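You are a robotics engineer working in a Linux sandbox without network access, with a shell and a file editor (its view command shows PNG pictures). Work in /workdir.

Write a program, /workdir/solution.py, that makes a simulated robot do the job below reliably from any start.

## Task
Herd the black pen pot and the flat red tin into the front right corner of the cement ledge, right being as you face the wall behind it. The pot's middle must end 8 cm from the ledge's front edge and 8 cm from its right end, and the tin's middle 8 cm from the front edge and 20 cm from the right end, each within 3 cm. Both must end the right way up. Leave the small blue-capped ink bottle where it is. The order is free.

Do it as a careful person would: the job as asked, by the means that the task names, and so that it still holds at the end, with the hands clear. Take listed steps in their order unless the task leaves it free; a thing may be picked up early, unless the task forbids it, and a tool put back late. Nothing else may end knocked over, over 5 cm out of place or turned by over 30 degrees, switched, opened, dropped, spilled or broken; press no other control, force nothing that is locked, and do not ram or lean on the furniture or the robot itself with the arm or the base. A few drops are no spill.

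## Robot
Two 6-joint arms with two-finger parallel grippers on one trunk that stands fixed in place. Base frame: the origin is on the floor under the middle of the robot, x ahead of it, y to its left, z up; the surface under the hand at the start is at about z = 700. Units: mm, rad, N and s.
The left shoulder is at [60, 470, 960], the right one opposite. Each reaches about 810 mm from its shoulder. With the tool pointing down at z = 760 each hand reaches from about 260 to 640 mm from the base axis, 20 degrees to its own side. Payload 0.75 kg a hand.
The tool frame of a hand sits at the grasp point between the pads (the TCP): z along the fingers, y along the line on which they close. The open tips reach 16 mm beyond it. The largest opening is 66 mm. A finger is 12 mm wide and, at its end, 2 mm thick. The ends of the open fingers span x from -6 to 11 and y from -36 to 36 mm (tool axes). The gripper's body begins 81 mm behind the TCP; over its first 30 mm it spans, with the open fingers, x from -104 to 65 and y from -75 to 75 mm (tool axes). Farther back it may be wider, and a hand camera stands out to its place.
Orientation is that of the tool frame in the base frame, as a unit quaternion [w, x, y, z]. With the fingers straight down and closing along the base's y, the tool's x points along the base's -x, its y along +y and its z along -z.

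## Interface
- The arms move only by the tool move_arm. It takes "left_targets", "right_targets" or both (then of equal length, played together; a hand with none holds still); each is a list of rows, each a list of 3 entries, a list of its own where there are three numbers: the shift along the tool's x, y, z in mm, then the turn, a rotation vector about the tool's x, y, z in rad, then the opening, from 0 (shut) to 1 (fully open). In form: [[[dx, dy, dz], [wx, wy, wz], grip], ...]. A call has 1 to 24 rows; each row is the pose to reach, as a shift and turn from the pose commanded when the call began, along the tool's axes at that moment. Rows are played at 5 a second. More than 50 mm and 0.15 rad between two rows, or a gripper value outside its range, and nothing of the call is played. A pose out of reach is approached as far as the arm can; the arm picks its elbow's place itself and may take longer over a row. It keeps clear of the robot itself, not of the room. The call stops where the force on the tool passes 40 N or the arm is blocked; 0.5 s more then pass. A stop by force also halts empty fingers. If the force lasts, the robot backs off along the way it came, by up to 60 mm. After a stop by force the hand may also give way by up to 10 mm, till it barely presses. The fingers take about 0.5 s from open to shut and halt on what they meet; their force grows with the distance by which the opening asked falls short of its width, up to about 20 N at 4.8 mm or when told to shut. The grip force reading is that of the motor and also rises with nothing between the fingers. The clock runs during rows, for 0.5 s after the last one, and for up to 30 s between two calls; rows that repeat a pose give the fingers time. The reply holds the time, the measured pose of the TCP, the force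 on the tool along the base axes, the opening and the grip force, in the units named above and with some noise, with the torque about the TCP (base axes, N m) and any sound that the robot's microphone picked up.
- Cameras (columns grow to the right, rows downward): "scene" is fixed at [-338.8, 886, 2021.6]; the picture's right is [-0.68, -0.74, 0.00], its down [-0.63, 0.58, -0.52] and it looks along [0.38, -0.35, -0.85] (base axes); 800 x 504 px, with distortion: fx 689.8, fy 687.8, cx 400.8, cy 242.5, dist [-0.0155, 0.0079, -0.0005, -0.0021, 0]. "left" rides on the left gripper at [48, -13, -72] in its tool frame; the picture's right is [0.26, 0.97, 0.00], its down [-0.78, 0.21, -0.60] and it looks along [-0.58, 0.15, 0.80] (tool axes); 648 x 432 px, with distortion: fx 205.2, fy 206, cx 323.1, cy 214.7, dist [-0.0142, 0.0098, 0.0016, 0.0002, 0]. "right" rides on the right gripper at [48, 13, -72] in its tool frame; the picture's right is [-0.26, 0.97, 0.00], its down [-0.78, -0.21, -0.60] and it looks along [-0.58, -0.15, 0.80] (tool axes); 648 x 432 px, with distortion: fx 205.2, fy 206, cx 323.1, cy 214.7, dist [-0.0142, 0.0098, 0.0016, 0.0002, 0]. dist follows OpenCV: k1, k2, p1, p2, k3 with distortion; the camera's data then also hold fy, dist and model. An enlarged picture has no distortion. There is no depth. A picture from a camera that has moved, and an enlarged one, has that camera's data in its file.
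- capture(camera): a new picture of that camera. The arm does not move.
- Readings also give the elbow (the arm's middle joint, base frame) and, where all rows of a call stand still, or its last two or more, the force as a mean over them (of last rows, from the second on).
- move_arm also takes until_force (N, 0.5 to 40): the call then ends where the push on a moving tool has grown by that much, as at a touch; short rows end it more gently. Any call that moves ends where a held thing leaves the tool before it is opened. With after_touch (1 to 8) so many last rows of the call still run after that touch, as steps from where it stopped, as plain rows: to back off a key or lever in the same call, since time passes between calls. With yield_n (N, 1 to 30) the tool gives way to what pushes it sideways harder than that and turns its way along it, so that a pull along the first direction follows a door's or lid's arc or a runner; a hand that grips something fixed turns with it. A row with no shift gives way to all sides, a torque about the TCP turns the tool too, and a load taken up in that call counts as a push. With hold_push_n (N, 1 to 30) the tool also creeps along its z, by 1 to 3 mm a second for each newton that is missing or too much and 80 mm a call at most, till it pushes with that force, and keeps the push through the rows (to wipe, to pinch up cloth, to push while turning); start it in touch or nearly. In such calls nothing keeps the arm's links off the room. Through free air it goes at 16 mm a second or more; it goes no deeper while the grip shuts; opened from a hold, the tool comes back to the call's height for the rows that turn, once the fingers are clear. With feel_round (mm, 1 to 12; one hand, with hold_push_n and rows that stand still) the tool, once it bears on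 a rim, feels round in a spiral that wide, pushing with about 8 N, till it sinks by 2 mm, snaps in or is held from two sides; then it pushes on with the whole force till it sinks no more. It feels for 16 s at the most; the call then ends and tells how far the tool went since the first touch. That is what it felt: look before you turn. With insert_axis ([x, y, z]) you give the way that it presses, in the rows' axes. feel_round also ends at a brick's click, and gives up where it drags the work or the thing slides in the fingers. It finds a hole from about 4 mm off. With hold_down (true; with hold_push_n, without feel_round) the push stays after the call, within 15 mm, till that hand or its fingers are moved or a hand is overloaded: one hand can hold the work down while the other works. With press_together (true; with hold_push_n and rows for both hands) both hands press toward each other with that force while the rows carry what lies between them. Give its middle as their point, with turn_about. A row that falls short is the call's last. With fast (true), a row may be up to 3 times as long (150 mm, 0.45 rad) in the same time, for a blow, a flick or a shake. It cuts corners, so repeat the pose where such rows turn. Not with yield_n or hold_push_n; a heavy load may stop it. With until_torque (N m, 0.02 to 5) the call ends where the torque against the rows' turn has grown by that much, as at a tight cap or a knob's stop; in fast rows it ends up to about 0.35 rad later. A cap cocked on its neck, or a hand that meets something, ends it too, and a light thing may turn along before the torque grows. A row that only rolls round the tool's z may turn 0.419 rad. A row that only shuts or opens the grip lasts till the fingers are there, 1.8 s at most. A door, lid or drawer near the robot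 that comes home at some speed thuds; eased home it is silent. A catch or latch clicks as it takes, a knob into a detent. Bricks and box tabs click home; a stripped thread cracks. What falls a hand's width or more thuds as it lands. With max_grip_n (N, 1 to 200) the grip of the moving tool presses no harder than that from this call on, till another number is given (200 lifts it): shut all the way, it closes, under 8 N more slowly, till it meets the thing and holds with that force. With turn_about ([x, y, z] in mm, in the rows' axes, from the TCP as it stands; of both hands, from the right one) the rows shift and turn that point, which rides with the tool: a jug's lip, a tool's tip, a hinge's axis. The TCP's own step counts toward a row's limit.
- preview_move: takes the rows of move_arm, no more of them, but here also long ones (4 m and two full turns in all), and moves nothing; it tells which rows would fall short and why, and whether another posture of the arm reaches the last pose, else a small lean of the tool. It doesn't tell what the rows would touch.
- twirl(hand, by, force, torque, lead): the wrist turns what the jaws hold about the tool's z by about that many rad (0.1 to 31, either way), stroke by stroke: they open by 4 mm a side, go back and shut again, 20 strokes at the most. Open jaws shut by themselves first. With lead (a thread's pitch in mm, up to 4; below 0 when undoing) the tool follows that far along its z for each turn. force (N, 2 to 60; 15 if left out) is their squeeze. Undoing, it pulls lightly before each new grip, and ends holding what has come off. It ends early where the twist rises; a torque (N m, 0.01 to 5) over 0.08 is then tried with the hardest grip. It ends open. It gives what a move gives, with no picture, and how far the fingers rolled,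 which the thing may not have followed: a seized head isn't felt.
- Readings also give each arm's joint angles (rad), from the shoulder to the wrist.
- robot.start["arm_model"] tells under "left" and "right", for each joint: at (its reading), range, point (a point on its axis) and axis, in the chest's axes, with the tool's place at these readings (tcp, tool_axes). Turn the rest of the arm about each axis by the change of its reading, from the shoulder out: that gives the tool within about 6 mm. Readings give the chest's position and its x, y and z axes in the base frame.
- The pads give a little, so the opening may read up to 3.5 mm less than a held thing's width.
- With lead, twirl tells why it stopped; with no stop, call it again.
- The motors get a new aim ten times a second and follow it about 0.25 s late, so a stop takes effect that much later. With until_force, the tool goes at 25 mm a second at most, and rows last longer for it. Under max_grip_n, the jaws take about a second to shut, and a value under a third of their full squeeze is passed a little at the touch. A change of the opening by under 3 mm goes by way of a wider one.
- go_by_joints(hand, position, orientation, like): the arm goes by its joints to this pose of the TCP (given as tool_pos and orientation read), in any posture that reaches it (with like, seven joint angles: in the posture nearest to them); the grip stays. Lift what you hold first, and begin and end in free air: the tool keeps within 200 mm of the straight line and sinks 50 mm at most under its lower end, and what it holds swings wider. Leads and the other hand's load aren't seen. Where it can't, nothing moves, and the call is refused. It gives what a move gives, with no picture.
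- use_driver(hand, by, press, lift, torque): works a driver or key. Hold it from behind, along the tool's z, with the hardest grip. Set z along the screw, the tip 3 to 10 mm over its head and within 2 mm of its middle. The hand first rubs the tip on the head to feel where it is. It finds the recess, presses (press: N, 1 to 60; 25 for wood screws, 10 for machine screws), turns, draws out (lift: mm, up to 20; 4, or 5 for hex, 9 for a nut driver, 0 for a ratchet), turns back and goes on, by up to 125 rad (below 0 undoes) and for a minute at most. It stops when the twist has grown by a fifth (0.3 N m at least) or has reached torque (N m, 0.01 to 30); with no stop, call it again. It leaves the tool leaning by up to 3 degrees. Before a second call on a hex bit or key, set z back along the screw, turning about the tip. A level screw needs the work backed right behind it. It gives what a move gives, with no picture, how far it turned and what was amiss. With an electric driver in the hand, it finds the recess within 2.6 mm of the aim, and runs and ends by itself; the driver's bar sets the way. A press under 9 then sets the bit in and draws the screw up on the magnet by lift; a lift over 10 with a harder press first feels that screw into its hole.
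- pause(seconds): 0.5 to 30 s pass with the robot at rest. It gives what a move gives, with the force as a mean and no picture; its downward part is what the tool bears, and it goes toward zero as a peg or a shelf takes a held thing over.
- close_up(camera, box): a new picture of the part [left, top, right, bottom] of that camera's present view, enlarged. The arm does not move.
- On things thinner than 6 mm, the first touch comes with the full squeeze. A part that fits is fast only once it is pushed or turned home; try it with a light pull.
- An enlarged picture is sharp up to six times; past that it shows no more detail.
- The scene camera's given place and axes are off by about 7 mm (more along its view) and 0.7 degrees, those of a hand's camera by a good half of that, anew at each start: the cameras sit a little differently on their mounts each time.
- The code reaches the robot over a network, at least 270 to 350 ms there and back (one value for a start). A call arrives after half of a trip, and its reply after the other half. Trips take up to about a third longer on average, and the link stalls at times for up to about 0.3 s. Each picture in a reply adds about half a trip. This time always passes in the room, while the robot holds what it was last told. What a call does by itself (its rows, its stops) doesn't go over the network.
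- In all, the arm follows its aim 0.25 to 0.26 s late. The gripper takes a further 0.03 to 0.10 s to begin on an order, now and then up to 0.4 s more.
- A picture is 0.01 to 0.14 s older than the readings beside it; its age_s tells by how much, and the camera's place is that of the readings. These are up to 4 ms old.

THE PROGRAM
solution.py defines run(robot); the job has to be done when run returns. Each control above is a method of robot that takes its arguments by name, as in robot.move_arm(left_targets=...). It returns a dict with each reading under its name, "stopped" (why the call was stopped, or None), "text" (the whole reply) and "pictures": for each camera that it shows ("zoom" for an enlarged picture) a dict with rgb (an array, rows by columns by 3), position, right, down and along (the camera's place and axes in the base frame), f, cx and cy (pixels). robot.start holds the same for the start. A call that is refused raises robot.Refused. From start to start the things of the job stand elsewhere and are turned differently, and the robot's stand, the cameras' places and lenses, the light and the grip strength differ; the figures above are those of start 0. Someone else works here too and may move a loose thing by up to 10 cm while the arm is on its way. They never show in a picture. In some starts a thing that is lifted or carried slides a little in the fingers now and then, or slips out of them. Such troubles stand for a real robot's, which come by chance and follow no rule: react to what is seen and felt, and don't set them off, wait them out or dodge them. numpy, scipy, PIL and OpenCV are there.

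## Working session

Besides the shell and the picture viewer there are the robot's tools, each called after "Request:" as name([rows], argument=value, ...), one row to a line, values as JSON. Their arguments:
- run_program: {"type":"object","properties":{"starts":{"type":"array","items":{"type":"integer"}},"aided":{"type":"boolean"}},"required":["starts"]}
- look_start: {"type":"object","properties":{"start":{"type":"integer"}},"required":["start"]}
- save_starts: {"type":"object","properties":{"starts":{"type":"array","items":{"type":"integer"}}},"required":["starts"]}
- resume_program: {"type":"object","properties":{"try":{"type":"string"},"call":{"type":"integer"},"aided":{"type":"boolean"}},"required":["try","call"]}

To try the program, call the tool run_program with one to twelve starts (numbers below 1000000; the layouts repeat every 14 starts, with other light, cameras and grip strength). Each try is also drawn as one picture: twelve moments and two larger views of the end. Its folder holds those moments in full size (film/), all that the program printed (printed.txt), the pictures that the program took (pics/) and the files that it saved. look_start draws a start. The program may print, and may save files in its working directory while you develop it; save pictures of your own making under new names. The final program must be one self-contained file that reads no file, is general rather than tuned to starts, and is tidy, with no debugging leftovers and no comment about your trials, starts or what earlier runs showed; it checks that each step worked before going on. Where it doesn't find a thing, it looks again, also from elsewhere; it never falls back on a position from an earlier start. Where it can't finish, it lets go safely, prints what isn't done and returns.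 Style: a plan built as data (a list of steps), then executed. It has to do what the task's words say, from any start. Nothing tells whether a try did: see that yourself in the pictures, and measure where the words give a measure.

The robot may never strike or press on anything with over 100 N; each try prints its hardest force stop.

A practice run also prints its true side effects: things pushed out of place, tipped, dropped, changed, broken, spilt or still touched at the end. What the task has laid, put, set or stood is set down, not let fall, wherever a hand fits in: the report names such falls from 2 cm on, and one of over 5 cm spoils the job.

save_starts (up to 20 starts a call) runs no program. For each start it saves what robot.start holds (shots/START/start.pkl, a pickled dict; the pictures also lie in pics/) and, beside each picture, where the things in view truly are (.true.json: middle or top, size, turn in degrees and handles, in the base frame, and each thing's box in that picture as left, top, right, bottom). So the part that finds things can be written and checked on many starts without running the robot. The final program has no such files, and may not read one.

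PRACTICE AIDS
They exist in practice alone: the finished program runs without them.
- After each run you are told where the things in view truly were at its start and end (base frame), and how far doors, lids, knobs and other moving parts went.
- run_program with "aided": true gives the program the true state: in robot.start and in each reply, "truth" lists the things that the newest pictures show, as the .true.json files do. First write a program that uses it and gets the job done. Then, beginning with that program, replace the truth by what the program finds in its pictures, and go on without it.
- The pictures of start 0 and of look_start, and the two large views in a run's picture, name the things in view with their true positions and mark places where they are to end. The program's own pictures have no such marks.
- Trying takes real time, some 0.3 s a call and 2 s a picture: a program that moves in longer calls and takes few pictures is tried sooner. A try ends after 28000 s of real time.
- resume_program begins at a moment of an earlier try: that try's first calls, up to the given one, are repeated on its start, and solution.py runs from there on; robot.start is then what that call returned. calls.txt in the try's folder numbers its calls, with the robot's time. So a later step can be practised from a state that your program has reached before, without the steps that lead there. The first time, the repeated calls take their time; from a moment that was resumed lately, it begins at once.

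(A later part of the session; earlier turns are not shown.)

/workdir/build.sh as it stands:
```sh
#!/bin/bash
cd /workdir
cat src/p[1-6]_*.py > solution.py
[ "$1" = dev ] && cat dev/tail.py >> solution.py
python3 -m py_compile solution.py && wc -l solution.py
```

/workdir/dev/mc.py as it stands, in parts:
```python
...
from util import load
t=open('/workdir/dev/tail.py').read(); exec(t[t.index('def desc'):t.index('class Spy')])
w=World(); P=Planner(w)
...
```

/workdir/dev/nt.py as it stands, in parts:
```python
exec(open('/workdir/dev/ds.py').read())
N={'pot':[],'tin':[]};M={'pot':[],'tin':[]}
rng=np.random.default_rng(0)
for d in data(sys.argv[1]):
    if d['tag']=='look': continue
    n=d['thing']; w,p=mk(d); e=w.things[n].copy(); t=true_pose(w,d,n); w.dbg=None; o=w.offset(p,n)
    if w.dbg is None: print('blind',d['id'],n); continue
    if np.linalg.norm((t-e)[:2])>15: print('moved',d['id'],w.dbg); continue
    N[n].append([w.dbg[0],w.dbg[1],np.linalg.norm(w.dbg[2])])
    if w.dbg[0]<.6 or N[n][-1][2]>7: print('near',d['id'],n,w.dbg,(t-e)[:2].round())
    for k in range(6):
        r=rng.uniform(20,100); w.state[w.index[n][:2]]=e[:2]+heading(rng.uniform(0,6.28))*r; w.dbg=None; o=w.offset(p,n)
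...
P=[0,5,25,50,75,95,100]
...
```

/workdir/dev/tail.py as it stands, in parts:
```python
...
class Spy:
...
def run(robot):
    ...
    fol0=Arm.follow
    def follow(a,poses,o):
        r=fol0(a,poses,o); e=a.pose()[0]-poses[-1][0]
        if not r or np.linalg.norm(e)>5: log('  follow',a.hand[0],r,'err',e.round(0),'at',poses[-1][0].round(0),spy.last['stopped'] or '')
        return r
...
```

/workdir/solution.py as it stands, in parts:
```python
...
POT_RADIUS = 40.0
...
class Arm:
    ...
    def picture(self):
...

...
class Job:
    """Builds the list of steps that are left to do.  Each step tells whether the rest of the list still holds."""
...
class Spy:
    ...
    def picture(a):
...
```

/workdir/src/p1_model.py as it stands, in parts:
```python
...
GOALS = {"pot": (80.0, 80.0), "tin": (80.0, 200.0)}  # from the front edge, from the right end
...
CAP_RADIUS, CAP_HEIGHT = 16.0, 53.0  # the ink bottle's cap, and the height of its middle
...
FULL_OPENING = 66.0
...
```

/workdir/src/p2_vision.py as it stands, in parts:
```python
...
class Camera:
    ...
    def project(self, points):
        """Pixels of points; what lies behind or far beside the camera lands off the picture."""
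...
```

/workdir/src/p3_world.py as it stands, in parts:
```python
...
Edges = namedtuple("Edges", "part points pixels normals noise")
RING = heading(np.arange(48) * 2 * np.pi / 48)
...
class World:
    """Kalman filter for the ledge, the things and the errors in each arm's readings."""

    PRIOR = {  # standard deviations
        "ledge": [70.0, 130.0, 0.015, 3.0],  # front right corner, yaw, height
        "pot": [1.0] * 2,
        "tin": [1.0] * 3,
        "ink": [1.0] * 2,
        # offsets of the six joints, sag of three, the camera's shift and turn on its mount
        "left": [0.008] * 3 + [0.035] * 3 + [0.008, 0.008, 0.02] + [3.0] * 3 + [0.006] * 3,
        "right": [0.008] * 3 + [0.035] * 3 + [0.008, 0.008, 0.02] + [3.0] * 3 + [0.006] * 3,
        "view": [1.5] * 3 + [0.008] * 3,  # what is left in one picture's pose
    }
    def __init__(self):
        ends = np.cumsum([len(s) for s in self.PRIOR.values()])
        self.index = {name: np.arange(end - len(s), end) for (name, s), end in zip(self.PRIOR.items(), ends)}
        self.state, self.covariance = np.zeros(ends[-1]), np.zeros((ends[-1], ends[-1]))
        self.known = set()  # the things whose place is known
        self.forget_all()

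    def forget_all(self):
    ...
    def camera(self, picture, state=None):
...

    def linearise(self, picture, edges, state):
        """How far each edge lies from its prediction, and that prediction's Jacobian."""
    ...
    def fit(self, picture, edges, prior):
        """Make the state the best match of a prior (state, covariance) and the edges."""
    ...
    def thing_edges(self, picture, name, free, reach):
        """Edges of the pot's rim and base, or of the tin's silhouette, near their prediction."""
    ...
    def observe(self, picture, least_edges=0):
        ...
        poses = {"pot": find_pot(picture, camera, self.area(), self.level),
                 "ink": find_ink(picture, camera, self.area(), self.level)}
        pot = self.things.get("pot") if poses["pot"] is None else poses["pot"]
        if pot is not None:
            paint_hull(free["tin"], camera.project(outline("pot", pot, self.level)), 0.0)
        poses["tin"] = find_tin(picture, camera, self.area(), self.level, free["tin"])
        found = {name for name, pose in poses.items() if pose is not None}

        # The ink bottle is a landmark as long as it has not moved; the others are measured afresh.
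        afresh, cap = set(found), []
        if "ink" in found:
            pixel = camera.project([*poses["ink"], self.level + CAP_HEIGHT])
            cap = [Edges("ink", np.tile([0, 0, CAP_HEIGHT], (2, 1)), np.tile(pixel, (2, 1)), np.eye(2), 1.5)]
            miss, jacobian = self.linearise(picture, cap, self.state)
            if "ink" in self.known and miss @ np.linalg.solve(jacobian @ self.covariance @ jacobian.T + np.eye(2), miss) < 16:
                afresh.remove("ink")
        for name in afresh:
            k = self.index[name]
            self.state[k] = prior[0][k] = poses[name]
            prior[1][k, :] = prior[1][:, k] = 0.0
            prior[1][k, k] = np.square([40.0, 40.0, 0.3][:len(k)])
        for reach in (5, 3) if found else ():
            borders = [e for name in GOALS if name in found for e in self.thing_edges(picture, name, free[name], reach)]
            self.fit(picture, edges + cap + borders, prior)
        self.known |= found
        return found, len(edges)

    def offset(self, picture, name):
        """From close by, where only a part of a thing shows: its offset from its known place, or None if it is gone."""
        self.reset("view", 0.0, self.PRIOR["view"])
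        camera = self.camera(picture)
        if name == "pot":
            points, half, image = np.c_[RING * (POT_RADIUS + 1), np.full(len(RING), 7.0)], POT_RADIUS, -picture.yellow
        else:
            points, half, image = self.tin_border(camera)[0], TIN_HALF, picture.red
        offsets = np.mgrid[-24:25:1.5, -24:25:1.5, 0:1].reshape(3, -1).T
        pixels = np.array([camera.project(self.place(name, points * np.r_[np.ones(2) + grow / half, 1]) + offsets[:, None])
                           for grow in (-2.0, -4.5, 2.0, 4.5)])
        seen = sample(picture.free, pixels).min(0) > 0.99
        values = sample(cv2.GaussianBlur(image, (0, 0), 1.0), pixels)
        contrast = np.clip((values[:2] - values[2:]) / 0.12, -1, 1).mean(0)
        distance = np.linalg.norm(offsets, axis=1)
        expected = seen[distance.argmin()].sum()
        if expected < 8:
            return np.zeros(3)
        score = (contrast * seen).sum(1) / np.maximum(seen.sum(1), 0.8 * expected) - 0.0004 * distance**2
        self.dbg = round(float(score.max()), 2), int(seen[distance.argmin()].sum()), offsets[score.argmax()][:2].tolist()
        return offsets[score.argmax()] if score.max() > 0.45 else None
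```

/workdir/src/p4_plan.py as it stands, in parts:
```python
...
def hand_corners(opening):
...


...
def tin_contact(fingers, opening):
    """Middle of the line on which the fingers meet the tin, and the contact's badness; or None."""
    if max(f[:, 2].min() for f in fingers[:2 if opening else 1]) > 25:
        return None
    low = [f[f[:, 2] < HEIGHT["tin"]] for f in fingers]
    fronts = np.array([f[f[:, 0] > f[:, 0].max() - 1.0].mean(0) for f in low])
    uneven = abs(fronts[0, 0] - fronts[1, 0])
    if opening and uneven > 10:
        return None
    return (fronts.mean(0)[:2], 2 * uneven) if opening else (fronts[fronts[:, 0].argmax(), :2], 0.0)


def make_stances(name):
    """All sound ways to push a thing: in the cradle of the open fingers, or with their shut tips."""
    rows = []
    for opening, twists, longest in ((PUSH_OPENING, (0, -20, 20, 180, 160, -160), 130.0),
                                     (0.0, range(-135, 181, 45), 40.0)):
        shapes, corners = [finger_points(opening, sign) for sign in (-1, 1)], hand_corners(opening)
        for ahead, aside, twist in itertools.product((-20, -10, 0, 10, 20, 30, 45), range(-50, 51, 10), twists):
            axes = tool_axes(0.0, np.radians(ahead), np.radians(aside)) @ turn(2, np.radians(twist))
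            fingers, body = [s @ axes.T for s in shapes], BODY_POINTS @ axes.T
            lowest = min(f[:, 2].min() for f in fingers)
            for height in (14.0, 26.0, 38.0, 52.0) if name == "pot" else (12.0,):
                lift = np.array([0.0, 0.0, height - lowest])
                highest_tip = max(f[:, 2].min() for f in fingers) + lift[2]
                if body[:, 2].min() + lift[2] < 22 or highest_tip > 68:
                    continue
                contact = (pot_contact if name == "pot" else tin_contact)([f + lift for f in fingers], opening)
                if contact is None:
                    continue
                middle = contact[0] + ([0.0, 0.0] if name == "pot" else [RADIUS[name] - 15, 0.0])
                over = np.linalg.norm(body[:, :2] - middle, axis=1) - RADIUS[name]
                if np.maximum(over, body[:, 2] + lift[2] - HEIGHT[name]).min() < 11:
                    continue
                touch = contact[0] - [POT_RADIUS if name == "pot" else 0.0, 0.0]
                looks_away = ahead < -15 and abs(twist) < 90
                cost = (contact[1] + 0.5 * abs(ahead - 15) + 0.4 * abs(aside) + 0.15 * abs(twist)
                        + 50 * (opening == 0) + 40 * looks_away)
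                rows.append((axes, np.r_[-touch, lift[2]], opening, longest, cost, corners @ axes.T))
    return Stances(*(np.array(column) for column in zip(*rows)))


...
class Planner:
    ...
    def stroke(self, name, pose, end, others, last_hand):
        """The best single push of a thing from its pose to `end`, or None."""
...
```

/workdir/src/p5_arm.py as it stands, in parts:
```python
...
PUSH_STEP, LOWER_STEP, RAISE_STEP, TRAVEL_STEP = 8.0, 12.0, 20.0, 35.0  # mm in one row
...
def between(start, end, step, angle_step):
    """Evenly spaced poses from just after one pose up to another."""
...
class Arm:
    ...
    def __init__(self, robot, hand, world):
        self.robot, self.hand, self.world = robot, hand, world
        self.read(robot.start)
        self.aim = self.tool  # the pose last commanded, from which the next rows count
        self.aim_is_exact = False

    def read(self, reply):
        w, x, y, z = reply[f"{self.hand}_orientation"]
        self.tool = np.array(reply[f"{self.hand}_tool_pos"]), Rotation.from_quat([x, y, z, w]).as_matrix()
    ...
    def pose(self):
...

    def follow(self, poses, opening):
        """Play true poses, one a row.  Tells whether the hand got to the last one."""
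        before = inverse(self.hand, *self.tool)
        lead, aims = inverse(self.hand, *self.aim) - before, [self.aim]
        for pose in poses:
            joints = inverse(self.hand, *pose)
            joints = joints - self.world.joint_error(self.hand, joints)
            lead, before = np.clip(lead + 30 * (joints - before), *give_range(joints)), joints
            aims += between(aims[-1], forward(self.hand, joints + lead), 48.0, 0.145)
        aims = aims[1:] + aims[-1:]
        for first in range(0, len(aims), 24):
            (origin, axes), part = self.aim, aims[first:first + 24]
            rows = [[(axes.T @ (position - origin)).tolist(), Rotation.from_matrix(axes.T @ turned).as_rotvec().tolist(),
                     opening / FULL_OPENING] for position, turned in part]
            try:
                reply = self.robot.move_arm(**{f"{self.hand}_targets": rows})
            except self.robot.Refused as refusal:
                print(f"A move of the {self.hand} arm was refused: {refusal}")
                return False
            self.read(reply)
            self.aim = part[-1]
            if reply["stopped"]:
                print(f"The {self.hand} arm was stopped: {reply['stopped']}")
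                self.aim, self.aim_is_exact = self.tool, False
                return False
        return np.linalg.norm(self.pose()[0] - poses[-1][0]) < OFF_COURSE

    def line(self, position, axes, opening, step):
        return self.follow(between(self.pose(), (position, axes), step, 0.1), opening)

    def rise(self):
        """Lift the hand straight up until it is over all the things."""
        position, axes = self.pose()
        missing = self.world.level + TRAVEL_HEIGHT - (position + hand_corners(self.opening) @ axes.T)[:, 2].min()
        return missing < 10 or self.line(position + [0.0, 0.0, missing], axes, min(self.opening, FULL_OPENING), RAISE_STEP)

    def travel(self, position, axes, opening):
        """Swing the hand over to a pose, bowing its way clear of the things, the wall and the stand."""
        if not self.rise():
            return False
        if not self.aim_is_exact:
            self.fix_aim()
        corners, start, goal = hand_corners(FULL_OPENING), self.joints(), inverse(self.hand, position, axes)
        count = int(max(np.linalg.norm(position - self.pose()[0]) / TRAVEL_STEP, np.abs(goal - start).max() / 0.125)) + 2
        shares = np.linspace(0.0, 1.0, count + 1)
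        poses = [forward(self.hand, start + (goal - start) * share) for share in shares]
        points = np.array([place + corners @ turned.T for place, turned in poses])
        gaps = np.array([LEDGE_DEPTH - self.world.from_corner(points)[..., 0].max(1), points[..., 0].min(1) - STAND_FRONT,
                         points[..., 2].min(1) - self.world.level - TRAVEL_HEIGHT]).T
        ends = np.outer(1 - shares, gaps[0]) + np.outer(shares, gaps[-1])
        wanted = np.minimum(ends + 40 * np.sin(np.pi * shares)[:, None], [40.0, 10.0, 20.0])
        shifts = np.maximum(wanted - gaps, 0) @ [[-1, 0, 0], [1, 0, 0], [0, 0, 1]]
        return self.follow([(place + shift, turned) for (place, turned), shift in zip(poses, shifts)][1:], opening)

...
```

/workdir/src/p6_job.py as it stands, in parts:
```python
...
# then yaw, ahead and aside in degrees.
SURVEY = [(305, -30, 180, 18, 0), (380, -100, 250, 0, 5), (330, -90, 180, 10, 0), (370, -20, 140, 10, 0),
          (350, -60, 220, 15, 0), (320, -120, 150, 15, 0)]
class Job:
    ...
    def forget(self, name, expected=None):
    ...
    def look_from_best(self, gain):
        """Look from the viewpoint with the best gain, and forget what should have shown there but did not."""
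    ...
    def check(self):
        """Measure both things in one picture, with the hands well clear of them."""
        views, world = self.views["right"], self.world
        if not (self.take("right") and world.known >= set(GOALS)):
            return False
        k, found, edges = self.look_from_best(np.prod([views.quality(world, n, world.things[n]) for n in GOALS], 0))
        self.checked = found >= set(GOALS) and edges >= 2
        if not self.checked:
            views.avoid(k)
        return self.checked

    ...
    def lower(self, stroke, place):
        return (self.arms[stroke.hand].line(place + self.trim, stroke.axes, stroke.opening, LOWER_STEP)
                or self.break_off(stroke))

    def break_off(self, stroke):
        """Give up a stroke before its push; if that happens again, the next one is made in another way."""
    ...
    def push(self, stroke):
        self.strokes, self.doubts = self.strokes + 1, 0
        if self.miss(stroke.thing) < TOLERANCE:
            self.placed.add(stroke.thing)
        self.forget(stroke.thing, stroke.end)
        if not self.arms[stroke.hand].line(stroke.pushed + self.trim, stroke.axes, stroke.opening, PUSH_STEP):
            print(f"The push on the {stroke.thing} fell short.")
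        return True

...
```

```bash
cd /workdir; for s in 14 21 26 28; do echo == $s; head -24 runs/015_start$s/log.txt | cut -c1-170; done; echo; grep -h "follow" runs/01[345]_*/log.txt | cut -c1-100 | head -40
```

```text
== 14
    7 #5 look 0 r 3 ledge [ 4. 10.] 0.5 700  tin [ 94. 474.]e[-2. -3.]1
   12 #7 look 1 r 2 ledge [ 4. 10.] 0.5 700 
   16 #9 look 2 r 3 ledge [3. 9.] 0.5 700 
   19 #11 look 3 r 3 ledge [1. 8.] 0.4 700  tin [ 93. 477.]e[-3.  1.]1
   27 #14 look 4 l 3 ledge [2. 7.] 0.6 699  pot [133. 256.]e[6. 7.] tin [ 98. 494.]e[ 2. 18.]-0
   31 #16 look 5 l 3 ledge [ 7. 10.] 0.5 699  pot [133. 250.]e[6. 0.]
   35 #18 look 6 l 3 ledge [12.  9.] 0.8 700  ink [302. 555.]e[2. 2.] pot [127. 249.]e[ 0. -1.] tin [ 96. 478.]e[0. 1.]1
   35 #18 plan 0.0s ['pot', 'tin'] pl pl tl tl tl
   43 #21   confirm 7 False (-0.02, 47, [0.0, 3.0]) true-est [16. 63.]
   46 #23 look 8 l 3 ledge [12. 10.] 0.7 700  ink [302. 555.]e[2. 1.] pot [146. 313.]e[3. 2.]
   46 #23 plan 0.0s ['pot', 'tin'] pl pl tl tl tl
   50 #25   confirm 9 True (0.77, 47, [-1.5, -3.0]) true-est [-3. -2.]
   53 #27   confirm 10 True (0.7, 35, [-1.5, -3.0]) true-est [-3. -2.]
   53 #27 PUSH pot l d255 L125 o46 a20 s0 tw-0 h28 c7 to [112. 193.]
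   58 #28    -> True track [-1.  1. -0.] F [-11.  11.   6.]
   65 #32 look 11 l 3 ledge [13. 11.] 0.6 700  ink [302. 555.]e[2. 1.] pot [107. 195.]e[1. 1.]
   65 #32 plan 0.0s ['pot', 'tin'] pl tl tl tl
   68 #34   confirm 12 True (0.77, 46, [0.0, -3.0]) true-est [-1. -1.]
   72 #36   confirm 13 True (0.71, 35, [0.0, -3.0]) true-est [-1. -1.]
   72 #36 PUSH pot l d258 L118 o46 a20 s-0 tw-0 h28 c7 to [80. 80.]
   77 #37    -> True track [ 0.  2. -2.] F [-11.  17.   6.]
   83 #40   follow l True err [ 1. -0.  5.] at [420.   0. 990.] 
   83 #41 look 14 l 3 ledge [13. 12.] 0.7 700  ink [302. 555.]e[2. 1.] pot [75. 80.]e[-1. -0.]
   83 #41 plan 0.0s ['tin'] tl tl tl
== 21
    7 #5 look 0 r 3 ledge [ 6. 10.] -0.1 700 
   11 #7 look 1 r 2 ledge [ 6. 10.] -0.1 700 
   15 #9 look 2 r 3 ledge [ 5. 11.] -0.0 700 
   18 #11 look 3 r 3 ledge [ 4. 10.] -0.1 700  ink [299. 587.]e[-1.  3.] tin [165. 521.]e[-1.  2.]1
   27 #14 look 4 l 3 ledge [3. 9.] 0.1 699 
   31 #16 look 5 l 3 ledge [5. 9.] -0.1 699  pot [285. 396.]e[-1. -3.]
   31 #16 plan 0.0s ['pot', 'tin'] pl pl pl tl tl tl
   34 #18 look 6 l 3 ledge [2. 8.] 0.1 698  ink [300. 586.]e[-0.  2.] pot [285. 398.]e[-1. -1.] tin [163. 520.]e[-3.  1.]-0
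   34 #18 plan 0.0s ['pot', 'tin'] pl pl pl tl tl tl
   42 #21   confirm 7 True (0.89, 48, [-3.0, -3.0]) true-est [1. 1.]
   46 #23   confirm 8 True (0.73, 45, [-3.0, -4.5]) true-est [1. 1.]
   46 #23 PUSH pot l d240 L125 o46 a20 s10 tw-4 h42 c15 to [222. 290.]
   51 #24    -> True track [1. 1. 0.] F [14. -5. -8.]
   58 #28 look 9 l 3 ledge [3. 6.] 0.1 698  ink [300. 586.]e[-0.  2.] pot [221. 290.]e[ 0. -1.] tin [167. 521.]e[1. 1.]1
   58 #28 plan 0.0s ['pot', 'tin'] pl pl tl tl tl
   61 #30   confirm 10 True (0.9, 48, [-4.5, -1.5]) true-est [-0.  1.]
   64 #32   confirm 11 True (0.66, 35, [-6.0, 0.0]) true-est [-0.  1.]
   64 #32 PUSH pot l d236 L126 o46 a20 s0 tw-0 h26 c7 to [151. 185.]
   70 #33    -> True track [-1.  1.  0.] F [-10.  10.   6.]
   76 #37 look 12 l 3 ledge [3. 6.] 0.1 698  ink [300. 586.]e[-0.  2.] pot [144. 187.]e[-1. -2.] tin [167. 521.]e[1. 1.]0
   76 #37 plan 0.0s ['pot', 'tin'] pl tl tl tl
   79 #39   confirm 13 True (0.89, 48, [-3.0, 0.0]) true-est [1. 2.]
   82 #41   confirm 14 True (0.81, 46, [-3.0, -1.5]) true-est [1. 2.]
   82 #41 PUSH pot l d239 L124 o46 a20 s0 tw-0 h51 c11 to [80. 80.]
== 26
    8 #5 look 0 r 1 ledge [-20.  50.] 0.0 700 
   12 #7 look 1 r 3 ledge [-13.  -3.] -0.8 700  ink [304. 533.]e[4. 1.] pot [323. 396.]e[ 3. -2.]
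   17 #9 look 2 r 3 ledge [-10.   1.] -0.9 700  tin [ 96. 456.]e[1. 5.]-1
   17 #9 plan 0.4s ['pot', 'tin'] pl pl pl pr tl tl
   25 #12 look 3 l 3 ledge [-9.  0.] -1.2 701  pot [319. 392.]e[-1. -5.]
   30 #14 look 4 l 3 ledge [-9. -1.] -1.1 701  ink [300. 530.]e[ 0. -1.] pot [320. 396.]e[-0. -1.] tin [ 96. 448.]e[ 1. -2.]-0
   30 #14 plan 0.2s ['pot', 'tin'] pl pl pl pr tl tl
   33 #16 look 5 l 3 ledge [-11.  -1.] -0.9 700  ink [301. 532.]e[1. 0.] pot [322. 396.]e[ 2. -2.]
   33 #16 plan 0.4s ['pot', 'tin'] pl pl pl pr tl tl
   44 #19   confirm 6 False (0.0, 46, [3.0, 0.0]) true-est [-82.  54.]
   48 #21 look 7 l 2 ledge [-11.  -2.] -0.9 700  ink [301. 532.]e[1. 1.] pot [240. 450.]e[-0.  1.] tin [ 92. 450.]e[-3. -0.]-0
   48 #21 plan 0.2s ['pot', 'tin'] pl pl pl pl tl tl
   51 #23   confirm 8 True (0.85, 48, [0.0, 0.0]) true-est [ 0. -1.]
   54 #25   confirm 9 True (0.81, 48, [-1.5, -1.5]) true-est [ 0. -1.]
   54 #25 PUSH pot l d240 L125 o46 a20 s10 tw-4 h58 c46 to [179. 341.]
   59 #26    -> True track [2. 0. 2.] F [-12.   9.   4.]
   65 #30 look 10 l 3 ledge [-11.  -2.] -0.9 700  ink [301. 532.]e[1. 1.] pot [180. 338.]e[ 0. -1.] tin [ 93. 450.]e[-2. -1.]-1
   65 #30 plan 0.0s ['pot', 'tin'] pl pl pl tl tl
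   69 #32   confirm 11 True (0.85, 48, [1.5, 0.0]) true-est [-0.  1.]
   72 #34   confirm 12 True (0.8, 40, [0.0, 0.0]) true-est [-0.  1.]
   72 #34 PUSH pot l d255 L125 o46 a20 s10 tw-4 h44 c15 to [150. 217.]
   77 #35    -> True track [ 1.  1. -1.] F [-15.  16.   5.]
   84 #39 look 13 l 3 ledge [-11.  -2.] -0.8 700  ink [301. 533.]e[1. 1.] pot [150. 217.]e[ 0. -1.]
   84 #39 plan 0.0s ['pot', 'tin'] pl pl tl tl
== 28
    7 #5 look 0 r 3 ledge [11. 10.] 0.6 700  tin [ 93. 471.]e[-3. -4.]2
   12 #7 look 1 r 2 ledge [11. 10.] 0.6 700 
   16 #9 look 2 r 3 ledge [10.  9.] 0.6 700 
   19 #11 look 3 r 3 ledge [4. 9.] 0.4 699  pot [126. 247.]e[-1. -2.]
   23 #13 look 4 r 3 ledge [2. 8.] 0.4 699 
   31 #16 look 5 l 3 ledge [1. 8.] 0.5 698  pot [133. 256.]e[6. 8.] tin [ 97. 491.]e[ 1. 16.]-0
   35 #18 look 6 l 3 ledge [3. 9.] 0.3 698  pot [135. 252.]e[8. 3.]
   39 #20 look 7 l 3 ledge [7. 9.] 0.4 699  ink [303. 559.]e[3. 6.] pot [129. 250.]e[2. 2.] tin [ 98. 481.]e[2. 5.]0
   39 #20 plan 0.0s ['pot', 'tin'] pl pl tl tl tl
   46 #23   confirm 8 False (0.0, 48, [0.0, 0.0]) true-est [90. 12.]
   49 #25 look 9 l 3 ledge [ 8. 10.] 0.3 698  ink [303. 558.]e[3. 5.] pot [220. 262.]e[ 1. -0.]
   49 #25 plan 0.0s ['pot', 'tin'] pl pl tl tl tl
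   53 #27   confirm 10 True (0.67, 48, [-1.5, -3.0]) true-est [-1.  0.]
   56 #29   confirm 11 True (0.58, 40, [-3.0, -1.5]) true-est [-1.  0.]
   56 #29 PUSH pot l d240 L125 o46 a20 s-0 tw-0 h38 c9 to [157. 154.]
   61 #30    -> True track [ 0.  2. -2.] F [-13.  13.   5.]
   67 #34 look 12 l 3 ledge [ 8. 10.] 0.2 699  ink [303. 557.]e[3. 5.] pot [148. 152.]e[ 1. -2.]
   67 #34 plan 0.0s ['pot', 'tin'] pl tl tl tl
   70 #36   confirm 13 True (0.72, 48, [0.0, -1.5]) true-est [-1.  2.]
   74 #38   confirm 14 True (0.55, 43, [4.5, -3.0]) true-est [-1.  2.]
   74 #38 PUSH pot l d227 L99 o46 a20 s10 tw-4 h43 c15 to [80. 80.]
   78 #39    -> True track [-0.  2. -2.] F [-11.  15.   4.]
   85 #43 look 15 l 3 ledge [ 9. 10.] 0.2 699  pot [78. 79.]e[ 1. -0.] tin [ 97. 481.]e[1. 5.]0
   90 #45 look 16 l 3 ledge [10. 10.] 0.1 699  ink [302. 557.]e[2. 4.] pot [77. 79.]e[ 0. -0.] tin [ 97. 480.]e[1. 4.]0

   50 #22   follow l True err [-1.  2. -5.] at [436.  29. 842.] 
  101 #44   follow r True err [-1. -0. -5.] at [405.  -6. 843.] 
   56 #26   follow l True err [ 2. -3. -4.] at [370. 110. 990.] 
   75 #35   follow l True err [-2. -2. -5.] at [420. 110. 990.] 
  153 #73   follow l True err [4. 1. 3.] at [358. 216. 842.] 
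  172 #82   follow l True err [ 2.  2. -4.] at [ 300.  420. 1010.] 
   29 #13   follow r True err [ 2.  0. -5.] at [ 300. -420. 1010.] 
   96 #44   follow r True err [ 3.  2. -6.] at [370. -55. 990.] 
   46 #21   follow l True err [-2.  2. -5.] at [597. 200. 773.] 
   83 #40   follow l True err [ 1. -0.  5.] at [420.   0. 990.] 
  155 #73   follow l True err [5. 0. 3.] at [356. 213. 842.] 
   48 #18   follow r True err [ 2. -0.  6.] at [571. -30. 847.] 
   80 #31   follow l True err [-2.  1. -5.] at [576.  98. 772.] 
  105 #43   follow r True err [-2. -2. -4.] at [564. -96. 762.] 
```

```bash
cd /workdir
python3 - <<'E'
p='/workdir/src/p3_world.py'; s=open(p).read()
a=s.index("        # The ink bottle is a landmark"); b=s.index("        self.known |= found")
s=s[:a]+'''        # Things that have not moved serve as landmarks; the others are measured afresh.
        marks, afresh = [], found - (self.known & self.steady)
        for name in sorted(found):
            pixel = camera.project([*poses[name][:2], self.level + CAP_HEIGHT])
            marks.append(Edges(name, np.tile([0, 0, CAP_HEIGHT], (2, 1)), np.tile(pixel, (2, 1)), np.eye(2),
                               1.5 if name == "ink" else 4.0))
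            miss, jacobian = self.linearise(picture, marks[-1:], self.state)
            if miss @ np.linalg.solve(jacobian @ self.covariance @ jacobian.T + 2 * np.eye(2), miss) > 14:
                afresh.add(name)
        for name in afresh:
            k = self.index[name]
            self.state[k] = prior[0][k] = poses[name]
            prior[1][k, :] = prior[1][:, k] = 0.0
            prior[1][k, k] = np.square([40.0, 40.0, 0.3][:len(k)])
        self.fit(picture, edges + marks, prior)
        for reach in (5, 3) if found & set(GOALS) else ():
            borders = [e for name in GOALS if name in found for e in self.thing_edges(picture, name, free[name], reach)]
            self.fit(picture, edges + marks + borders, prior)
        self.steady |= found
'''+s[b:]
s=s.replace('''        self.known = set()  # the things whose place is known
''','''        self.known = set()  # the things whose place is known
        self.steady = set()  # the things that no push can have touched since they were seen
''').replace("[70.0, 130.0, 0.015, 3.0]","[70.0, 130.0, 0.008, 3.0]")
open(p,'w').write(s)

p='/workdir/src/p5_arm.py'; s=open(p).read()
s=s.replace('''        self.aim_is_exact = False

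    def read''','''        self.aim_is_exact = False
        self.grip = FULL_OPENING  # the opening last commanded

    def read''')
s=s.replace("def follow(self, poses, opening):","def follow(self, poses):").replace("opening / FULL_OPENING] for position","self.grip / FULL_OPENING] for position")
s=s.replace('''    def line(self, position, axes, opening, step):
        return self.follow(between(self.pose(), (position, axes), step, 0.1), opening)''','''    def line(self, position, axes, step):
        return self.follow(between(self.pose(), (position, axes), step, 0.1))''')
s=s.replace("hand_corners(self.opening)","hand_corners(self.grip)").replace("axes, min(self.opening, FULL_OPENING), RAISE_STEP)","axes, RAISE_STEP)")
s=s.replace("        return self.follow([(place + shift, turned) for (place, turned), shift in zip(poses, shifts)][1:], opening)","        self.grip = opening\n        return self.follow([(place + shift, turned) for (place, turned), shift in zip(poses, shifts)][1:])")
open(p,'w').write(s)

p='/workdir/src/p6_job.py'; s=open(p).read()
s=s.replace("stroke.axes, stroke.opening, LOWER_STEP","stroke.axes, LOWER_STEP").replace("stroke.axes, stroke.opening, PUSH_STEP","stroke.axes, PUSH_STEP")
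s=s.replace('''        return (self.arms[stroke.hand].line(place + self.trim, stroke.axes, LOWER_STEP)
                or self.break_off(stroke))''','''        return self.arms[stroke.hand].line(place + self.trim, stroke.axes, LOWER_STEP) or self.break_off(stroke)''')
s=s.replace("        self.forget(stroke.thing, stroke.end)\n","        self.forget(stroke.thing, stroke.end)\n        self.world.steady -= set(GOALS)\n")
s=s.replace("        k, found, edges = self.look_from_best(np.prod(","        world.steady -= set(GOALS)\n        k, found, edges = self.look_from_best(np.prod(")
s=s.replace("(380, -100, 250, 0, 5)","(380, -50, 250, 0, 5)")
open(p,'w').write(s)

p='/workdir/src/p4_plan.py'; s=open(p).read()
s=s.replace('if name == "pot" else (12.0,)','if name == "pot" else (15.0,)').replace("[:2 if opening else 1]) > 25:","[:2 if opening else 1]) > 28:")
open(p,'w').write(s)
p='/workdir/dev/tail.py'; s=open(p).read()
s=s.replace("def follow(a,poses,o):\n        r=fol0(a,poses,o)","def follow(a,poses):\n        r=fol0(a,poses)")
open(p,'w').write(s)
E
cp src/p3_world.py /tmp/p3.bak
for k in 0 0.1 0.2; do
sed "s/POT_RADIUS, -picture.yellow/POT_RADIUS, -picture.yellow - $k * picture.bright/" /tmp/p3.bak > src/p3_world.py
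echo k=$k; python3 dev/nt.py '01[345]_*' | grep -v "^near" | grep -v blind | head -30 | grep -A6 "^pot"; done; cp /tmp/p3.bak src/p3_world.py
```

```text
k=0
pot [[ 0.55  0.64  0.8   0.88  0.93  0.99  1.  ]
 [16.   17.   29.   40.   46.   48.   48.  ]
 [ 0.    1.5   2.12  3.35  4.68  6.71  9.12]]
588 54 [[ 0.32  0.32  0.33  0.34  0.35  0.36  0.37  0.37  0.52  0.54  0.63  0.89]
 [38.76 47.28 85.03 44.98 49.34 93.01 49.03 88.59 22.63 26.67 82.2  21.02]]
tin [[ 0.66  0.77  0.88  0.96  0.98  1.    1.  ]
 [11.   21.05 34.   44.   56.   75.9  76.  ]
k=0.1
pot [[ 0.61  0.78  0.87  0.93  0.97  1.    1.  ]
 [16.   17.   29.   40.   46.   48.   48.  ]
 [ 0.    1.5   1.5   3.    4.74  6.83  9.49]]
588 54 [[ 0.32  0.32  0.32  0.33  0.34  0.34  0.39  0.39  0.6   0.65  0.9   0.93]
 [34.03 58.87 52.7  85.03 58.13 51.33 88.59 49.34 26.67 82.2  20.51 21.02]]
tin [[ 0.66  0.77  0.88  0.96  0.98  1.    1.  ]
 [11.   21.05 34.   44.   56.   75.9  76.  ]
k=0.2
pot [[ 0.57  0.8   0.87  0.95  0.98  1.    1.  ]
 [16.   17.   29.   40.   46.   48.   48.  ]
 [ 0.    0.    1.5   3.35  4.68  7.59  9.49]]
588 54 [[ 0.35  0.36  0.36  0.37  0.38  0.39  0.4   0.4   0.42  0.58  0.92  0.93]
 [65.15 91.95 58.87 93.23 51.33 78.46 88.59 58.13 49.34 82.2  20.51 21.02]]
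tin [[ 0.66  0.77  0.88  0.96  0.98  1.    1.  ]
 [11.   21.05 34.   44.   56.   75.9  76.  ]
```

```bash
cd /workdir
python3 - <<'E'
p='/workdir/src/p3_world.py'; s=open(p).read()
s=s.replace('''            points, half, image = np.c_[RING * (POT_RADIUS + 1), np.full(len(RING), 7.0)], POT_RADIUS, -picture.yellow
''','''            points, half = np.c_[RING * (POT_RADIUS + 1), np.full(len(RING), 7.0)], POT_RADIUS
            image = -picture.yellow - 0.1 * picture.bright
''').replace("score.max() > 0.45","score.max() > 0.42")
open(p,'w').write(s)
E
cat > dev/fault.py <<'E'
# fault injection: the first stroke on each thing comes down on the thing itself
_done=set(); _lower=Job.lower
def _bad_lower(j,s,place):
    if s.thing=='tin' and 'tin' not in _done and place is s.down:
        _done.add('tin'); a=j.arms[s.hand]; p=a.pose()[0]; t=s.scene['tin'][:2]
        a.line(np.r_[t,p[2]],s.axes,12.); j.trim=np.r_[t-s.down[:2],-30 if a.robot.start['left_tool_pos'][0]*10%2<1 else 0]
        print('inject',j.trim)
    r=_lower(j,s,place)
    if not r: print('after',j.arms[s.hand].pose()[0].round(),j.arms[s.hand].aim_is_exact)
    return r
Job.lower=_bad_lower
E
./build.sh dev; cat dev/fault.py >> solution.py
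```

```text
1403 solution.py
```

Request:
run_program(starts=[43,53,55], aided=true)

```text
start 43: the program ran to its end; ended at 126 s after 61 calls; force stops 1, the hardest at 40 N; side effects: none; picture: runs/016_start43/film.png
truly, at the start (base frame, mm): pot for spent markers middle [380.0, -94.0, 749.0], turned -115.0 degrees; cement ledge top [444.0, 319.0, 700.0], turned -90.0 degrees; magnet tin middle [410.0, 151.0, 717.0], turned 115.0 degrees; magnet tin lid middle [410.0, 152.0, 740.0], turned to -0.0 degrees (shut 0.0, open 105.0); refill pot cap middle [568.0, 170.0, 752.0], turned -90.0 degrees; ink refill pot middle [568.0, 170.0, 728.0], turned -90.0 degrees
truly, at the end (base frame, mm): pot for spent markers middle [315.0, -165.0, 749.0], turned -103.0 degrees; cement ledge top [444.0, 319.0, 700.0], turned -90.0 degrees; magnet tin middle [320.0, -44.0, 717.0], turned 74.0 degrees; magnet tin lid middle [320.0, -43.0, 740.0], turned to -0.0 degrees (shut 0.0, open 105.0); water cooler bottle middle [490.0, 700.0, 942.0], turned -90.0 degrees; refill pot cap middle [568.0, 170.0, 752.0], turned -90.0 degrees; ink refill pot middle [568.0, 170.0, 728.0], turned -90.0 degrees
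truly, parts that move: magnet tin lid turns from 0 (shut) to 105 (open) degrees: -0 at the start, -0 to -0 on the way, -0 at the end
inject [-41.90719236 -72.58538637   0.        ]
The left arm was stopped: stopped in row 6 (left hand): the force on the tool passed its limit at 40 N (the readings are from after the stop); the commanded pose is now the measured one
after [425. 140. 855.] False
Done: the pot is 85 mm from the front edge and 82 mm from the right end.
Done: the tin is 88 mm from the front edge and 204 mm from the right end.
clock 125.2 calls 61

start 53: the program ran to its end; ended at 150 s after 69 calls; force stops 1, the hardest at 44 N; side effects: none; picture: runs/016_start53/film.png
truly, at the start (base frame, mm): pot for spent markers middle [396.0, -126.0, 749.0], turned 111.0 degrees; cement ledge top [444.0, 370.0, 700.0], turned -90.0 degrees; magnet tin middle [317.0, 154.0, 717.0], turned -134.0 degrees; refill pot cap middle [417.0, 220.0, 752.0], turned -90.0 degrees; magnet tin lid middle [316.0, 153.0, 740.0], turned to -0.0 degrees (shut 0.0, open 105.0); ink refill pot middle [417.0, 220.0, 728.0], turned -90.0 degrees
truly, at the end (base frame, mm): pot for spent markers middle [315.0, -117.0, 749.0], turned 112.0 degrees; cement ledge top [444.0, 370.0, 700.0], turned -90.0 degrees; magnet tin middle [309.0, 2.0, 717.0], turned -131.0 degrees; magnet tin lid middle [309.0, 1.0, 740.0], turned to -0.0 degrees (shut 0.0, open 105.0); refill pot cap middle [417.0, 220.0, 752.0], turned -90.0 degrees; ink refill pot middle [417.0, 220.0, 728.0], turned -90.0 degrees; water cooler bottle middle [490.0, 750.0, 942.0], turned -90.0 degrees
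truly, parts that move: magnet tin lid turns from 0 (shut) to 105 (open) degrees: -0 at the start, -0 to -0 on the way, -0 at the end
inject [  0.      -92.27213 -30.     ]
The left arm was stopped: stopped in row 6 (left hand): the force on the tool passed its limit at 44 N (the readings are from after the stop); the commanded pose is now the measured one
after [324. 154. 849.] False
Done: the pot is 85 mm from the front edge and 82 mm from the right end.
Done: the tin is 79 mm from the front edge and 202 mm from the right end.
clock 149.8 calls 69

start 55: the program ran to its end; ended at 128 s after 65 calls; force stops 0; side effects: none; picture: runs/016_start55/film.png
truly, at the start (base frame, mm): pot for spent markers middle [471.0, -196.0, 749.0], turned -36.0 degrees; cement ledge top [494.0, 320.0, 700.0], turned -90.0 degrees; magnet tin middle [465.0, -41.0, 717.0], turned 46.0 degrees; magnet tin lid middle [466.0, -40.0, 740.0], turned to -0.0 degrees (shut 0.0, open 105.0); refill pot cap middle [580.0, 14.0, 752.0], turned -90.0 degrees; ink refill pot middle [580.0, 14.0, 728.0], turned -90.0 degrees
truly, at the end (base frame, mm): pot for spent markers middle [362.0, -168.0, 749.0], turned -39.0 degrees; cement ledge top [494.0, 320.0, 700.0], turned -90.0 degrees; magnet tin middle [361.0, -47.0, 717.0], turned 53.0 degrees; magnet tin lid middle [362.0, -46.0, 740.0], turned to -0.0 degrees (shut 0.0, open 105.0); refill pot cap middle [580.0, 14.0, 752.0], turned -90.0 degrees; ink refill pot middle [580.0, 14.0, 728.0], turned -90.0 degrees; water cooler bottle middle [540.0, 700.0, 942.0], turned -90.0 degrees
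truly, parts that move: magnet tin lid turns from 0 (shut) to 105 (open) degrees: -0 at the start, -0 to -0 on the way, -0 at the end
inject [-59.55767923  57.98018233   0.        ]
after [474. -36. 850.] True
Done: the pot is 82 mm from the front edge and 79 mm from the right end.
Done: the tin is 81 mm from the front edge and 201 mm from the right end.
clock 127.8 calls 65
```

```bash
cd /workdir; for s in 43 53 55; do echo == $s; grep -B2 -A8 "follow . False" runs/016_start$s/log.txt | cut -c1-170; done
```

```text
== 43
   59 #28   confirm 9 True (0.91, 64, [-10.5, 9.0]) true-est [-1. -1.]
   62 #30   confirm 10 True (0.89, 43, [-7.5, 10.5]) true-est [-1. -1.]
   67 #32   follow l False err [ 7. -5. 26.] at [418. 146. 732.] stopped in row 6 (left hand): the force on the tool passed its limit at 40 N (the readings are from after
   69 #33   follow l True err [ 0. -1. 12.] at [425. 141. 843.] 
   74 #36 look 11 l 3 ledge [ 4. -5.] -0.1 701  ink [337. 431.]e[-1. 11.] pot [85. 84.]e[-0. -2.] tin [180. 403.]e[0. 2.]1
   74 #36 plan 0.0s ['tin'] tl tl
   78 #38   confirm 12 True (0.95, 65, [-6.0, 6.0]) true-est [-0. -2.]
   80 #40   confirm 13 True (0.92, 46, [-4.5, 6.0]) true-est [-0. -2.]
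   83 #42   confirm 14 True (0.95, 29, [-3.0, 3.0]) true-est [-0. -2.]
   83 #42 PUSH tin l d240 L125 o46 a20 s-0 tw-0 h18 c3 to [118. 295.]
   89 #43    -> True track [ 2.  2. -2.] F [-10.  11.   6.]
== 53
   79 #34   confirm 10 True (0.99, 16, [3.0, -3.0]) true-est [ 1. -1.]
   82 #36   confirm 11 True (0.93, 20, [1.5, -4.5]) true-est [ 1. -1.]
   86 #38   follow l False err [ 3. -5. 57.] at [320. 159. 703.] stopped in row 6 (left hand): the force on the tool passed its limit at 44 N (the readings are from after
   89 #39   follow l True err [0. 0. 6.] at [324. 154. 843.] 
   97 #43 look 12 l 3 ledge [6. 4.] 0.0 701  ink [186. 420.]e[-1.  1.] pot [85. 82.]e[-0. -0.] tin [ 90. 348.]e[-1. -1.]1
   97 #43 plan 0.0s ['tin'] tl tl
  105 #46   confirm 13 True (1.0, 18, [1.5, -3.0]) true-est [1. 1.]
  108 #48   confirm 14 True (0.91, 20, [1.5, -3.0]) true-est [1. 1.]
  110 #50   confirm 15 True (0.87, 16, [1.5, -3.0]) true-est [1. 1.]
  110 #50 PUSH tin l d270 L125 o46 a-10 s0 tw-0 h17 c13 to [ 90. 223.]
  116 #51    -> True track [1. 2. 0.] F [-8. 16.  4.]
== 55
   49 #24   confirm 8 True (0.94, 40, [0.0, 1.5]) true-est [-1.  1.]
   51 #26   confirm 9 True (0.99, 32, [-3.0, 0.0]) true-est [-1.  1.]
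   56 #28   follow r False err [ 4.  4. 21.] at [469. -42. 737.] 
   62 #31 look 10 r 3 ledge [ 3. -0.] -0.1 702  ink [301. 264.]e[1. 0.] pot [82. 80.]e[ 0. -1.] tin [190. 216.]e[0. 1.]0
   62 #31 plan 0.1s ['tin'] tr tl
   65 #33   confirm 11 True (0.95, 52, [-1.5, 0.0]) true-est [-0. -1.]
   67 #35   confirm 12 True (0.97, 32, [-1.5, -1.5]) true-est [-0. -1.]
   70 #37   confirm 13 True (1.0, 34, [-1.5, -3.0]) true-est [-0. -1.]
   70 #37 PUSH tin r d135 L80 o46 a10 s-10 tw2 h22 c30 to [134. 272.]
   74 #38    -> True track [ 2. -1.  3.] F [18. 17. -8.]
   80 #42 look 14 r 3 ledge [ 3. -0.] -0.1 702  ink [301. 264.]e[1. 0.] tin [134. 272.]e[1. 2.]1
```

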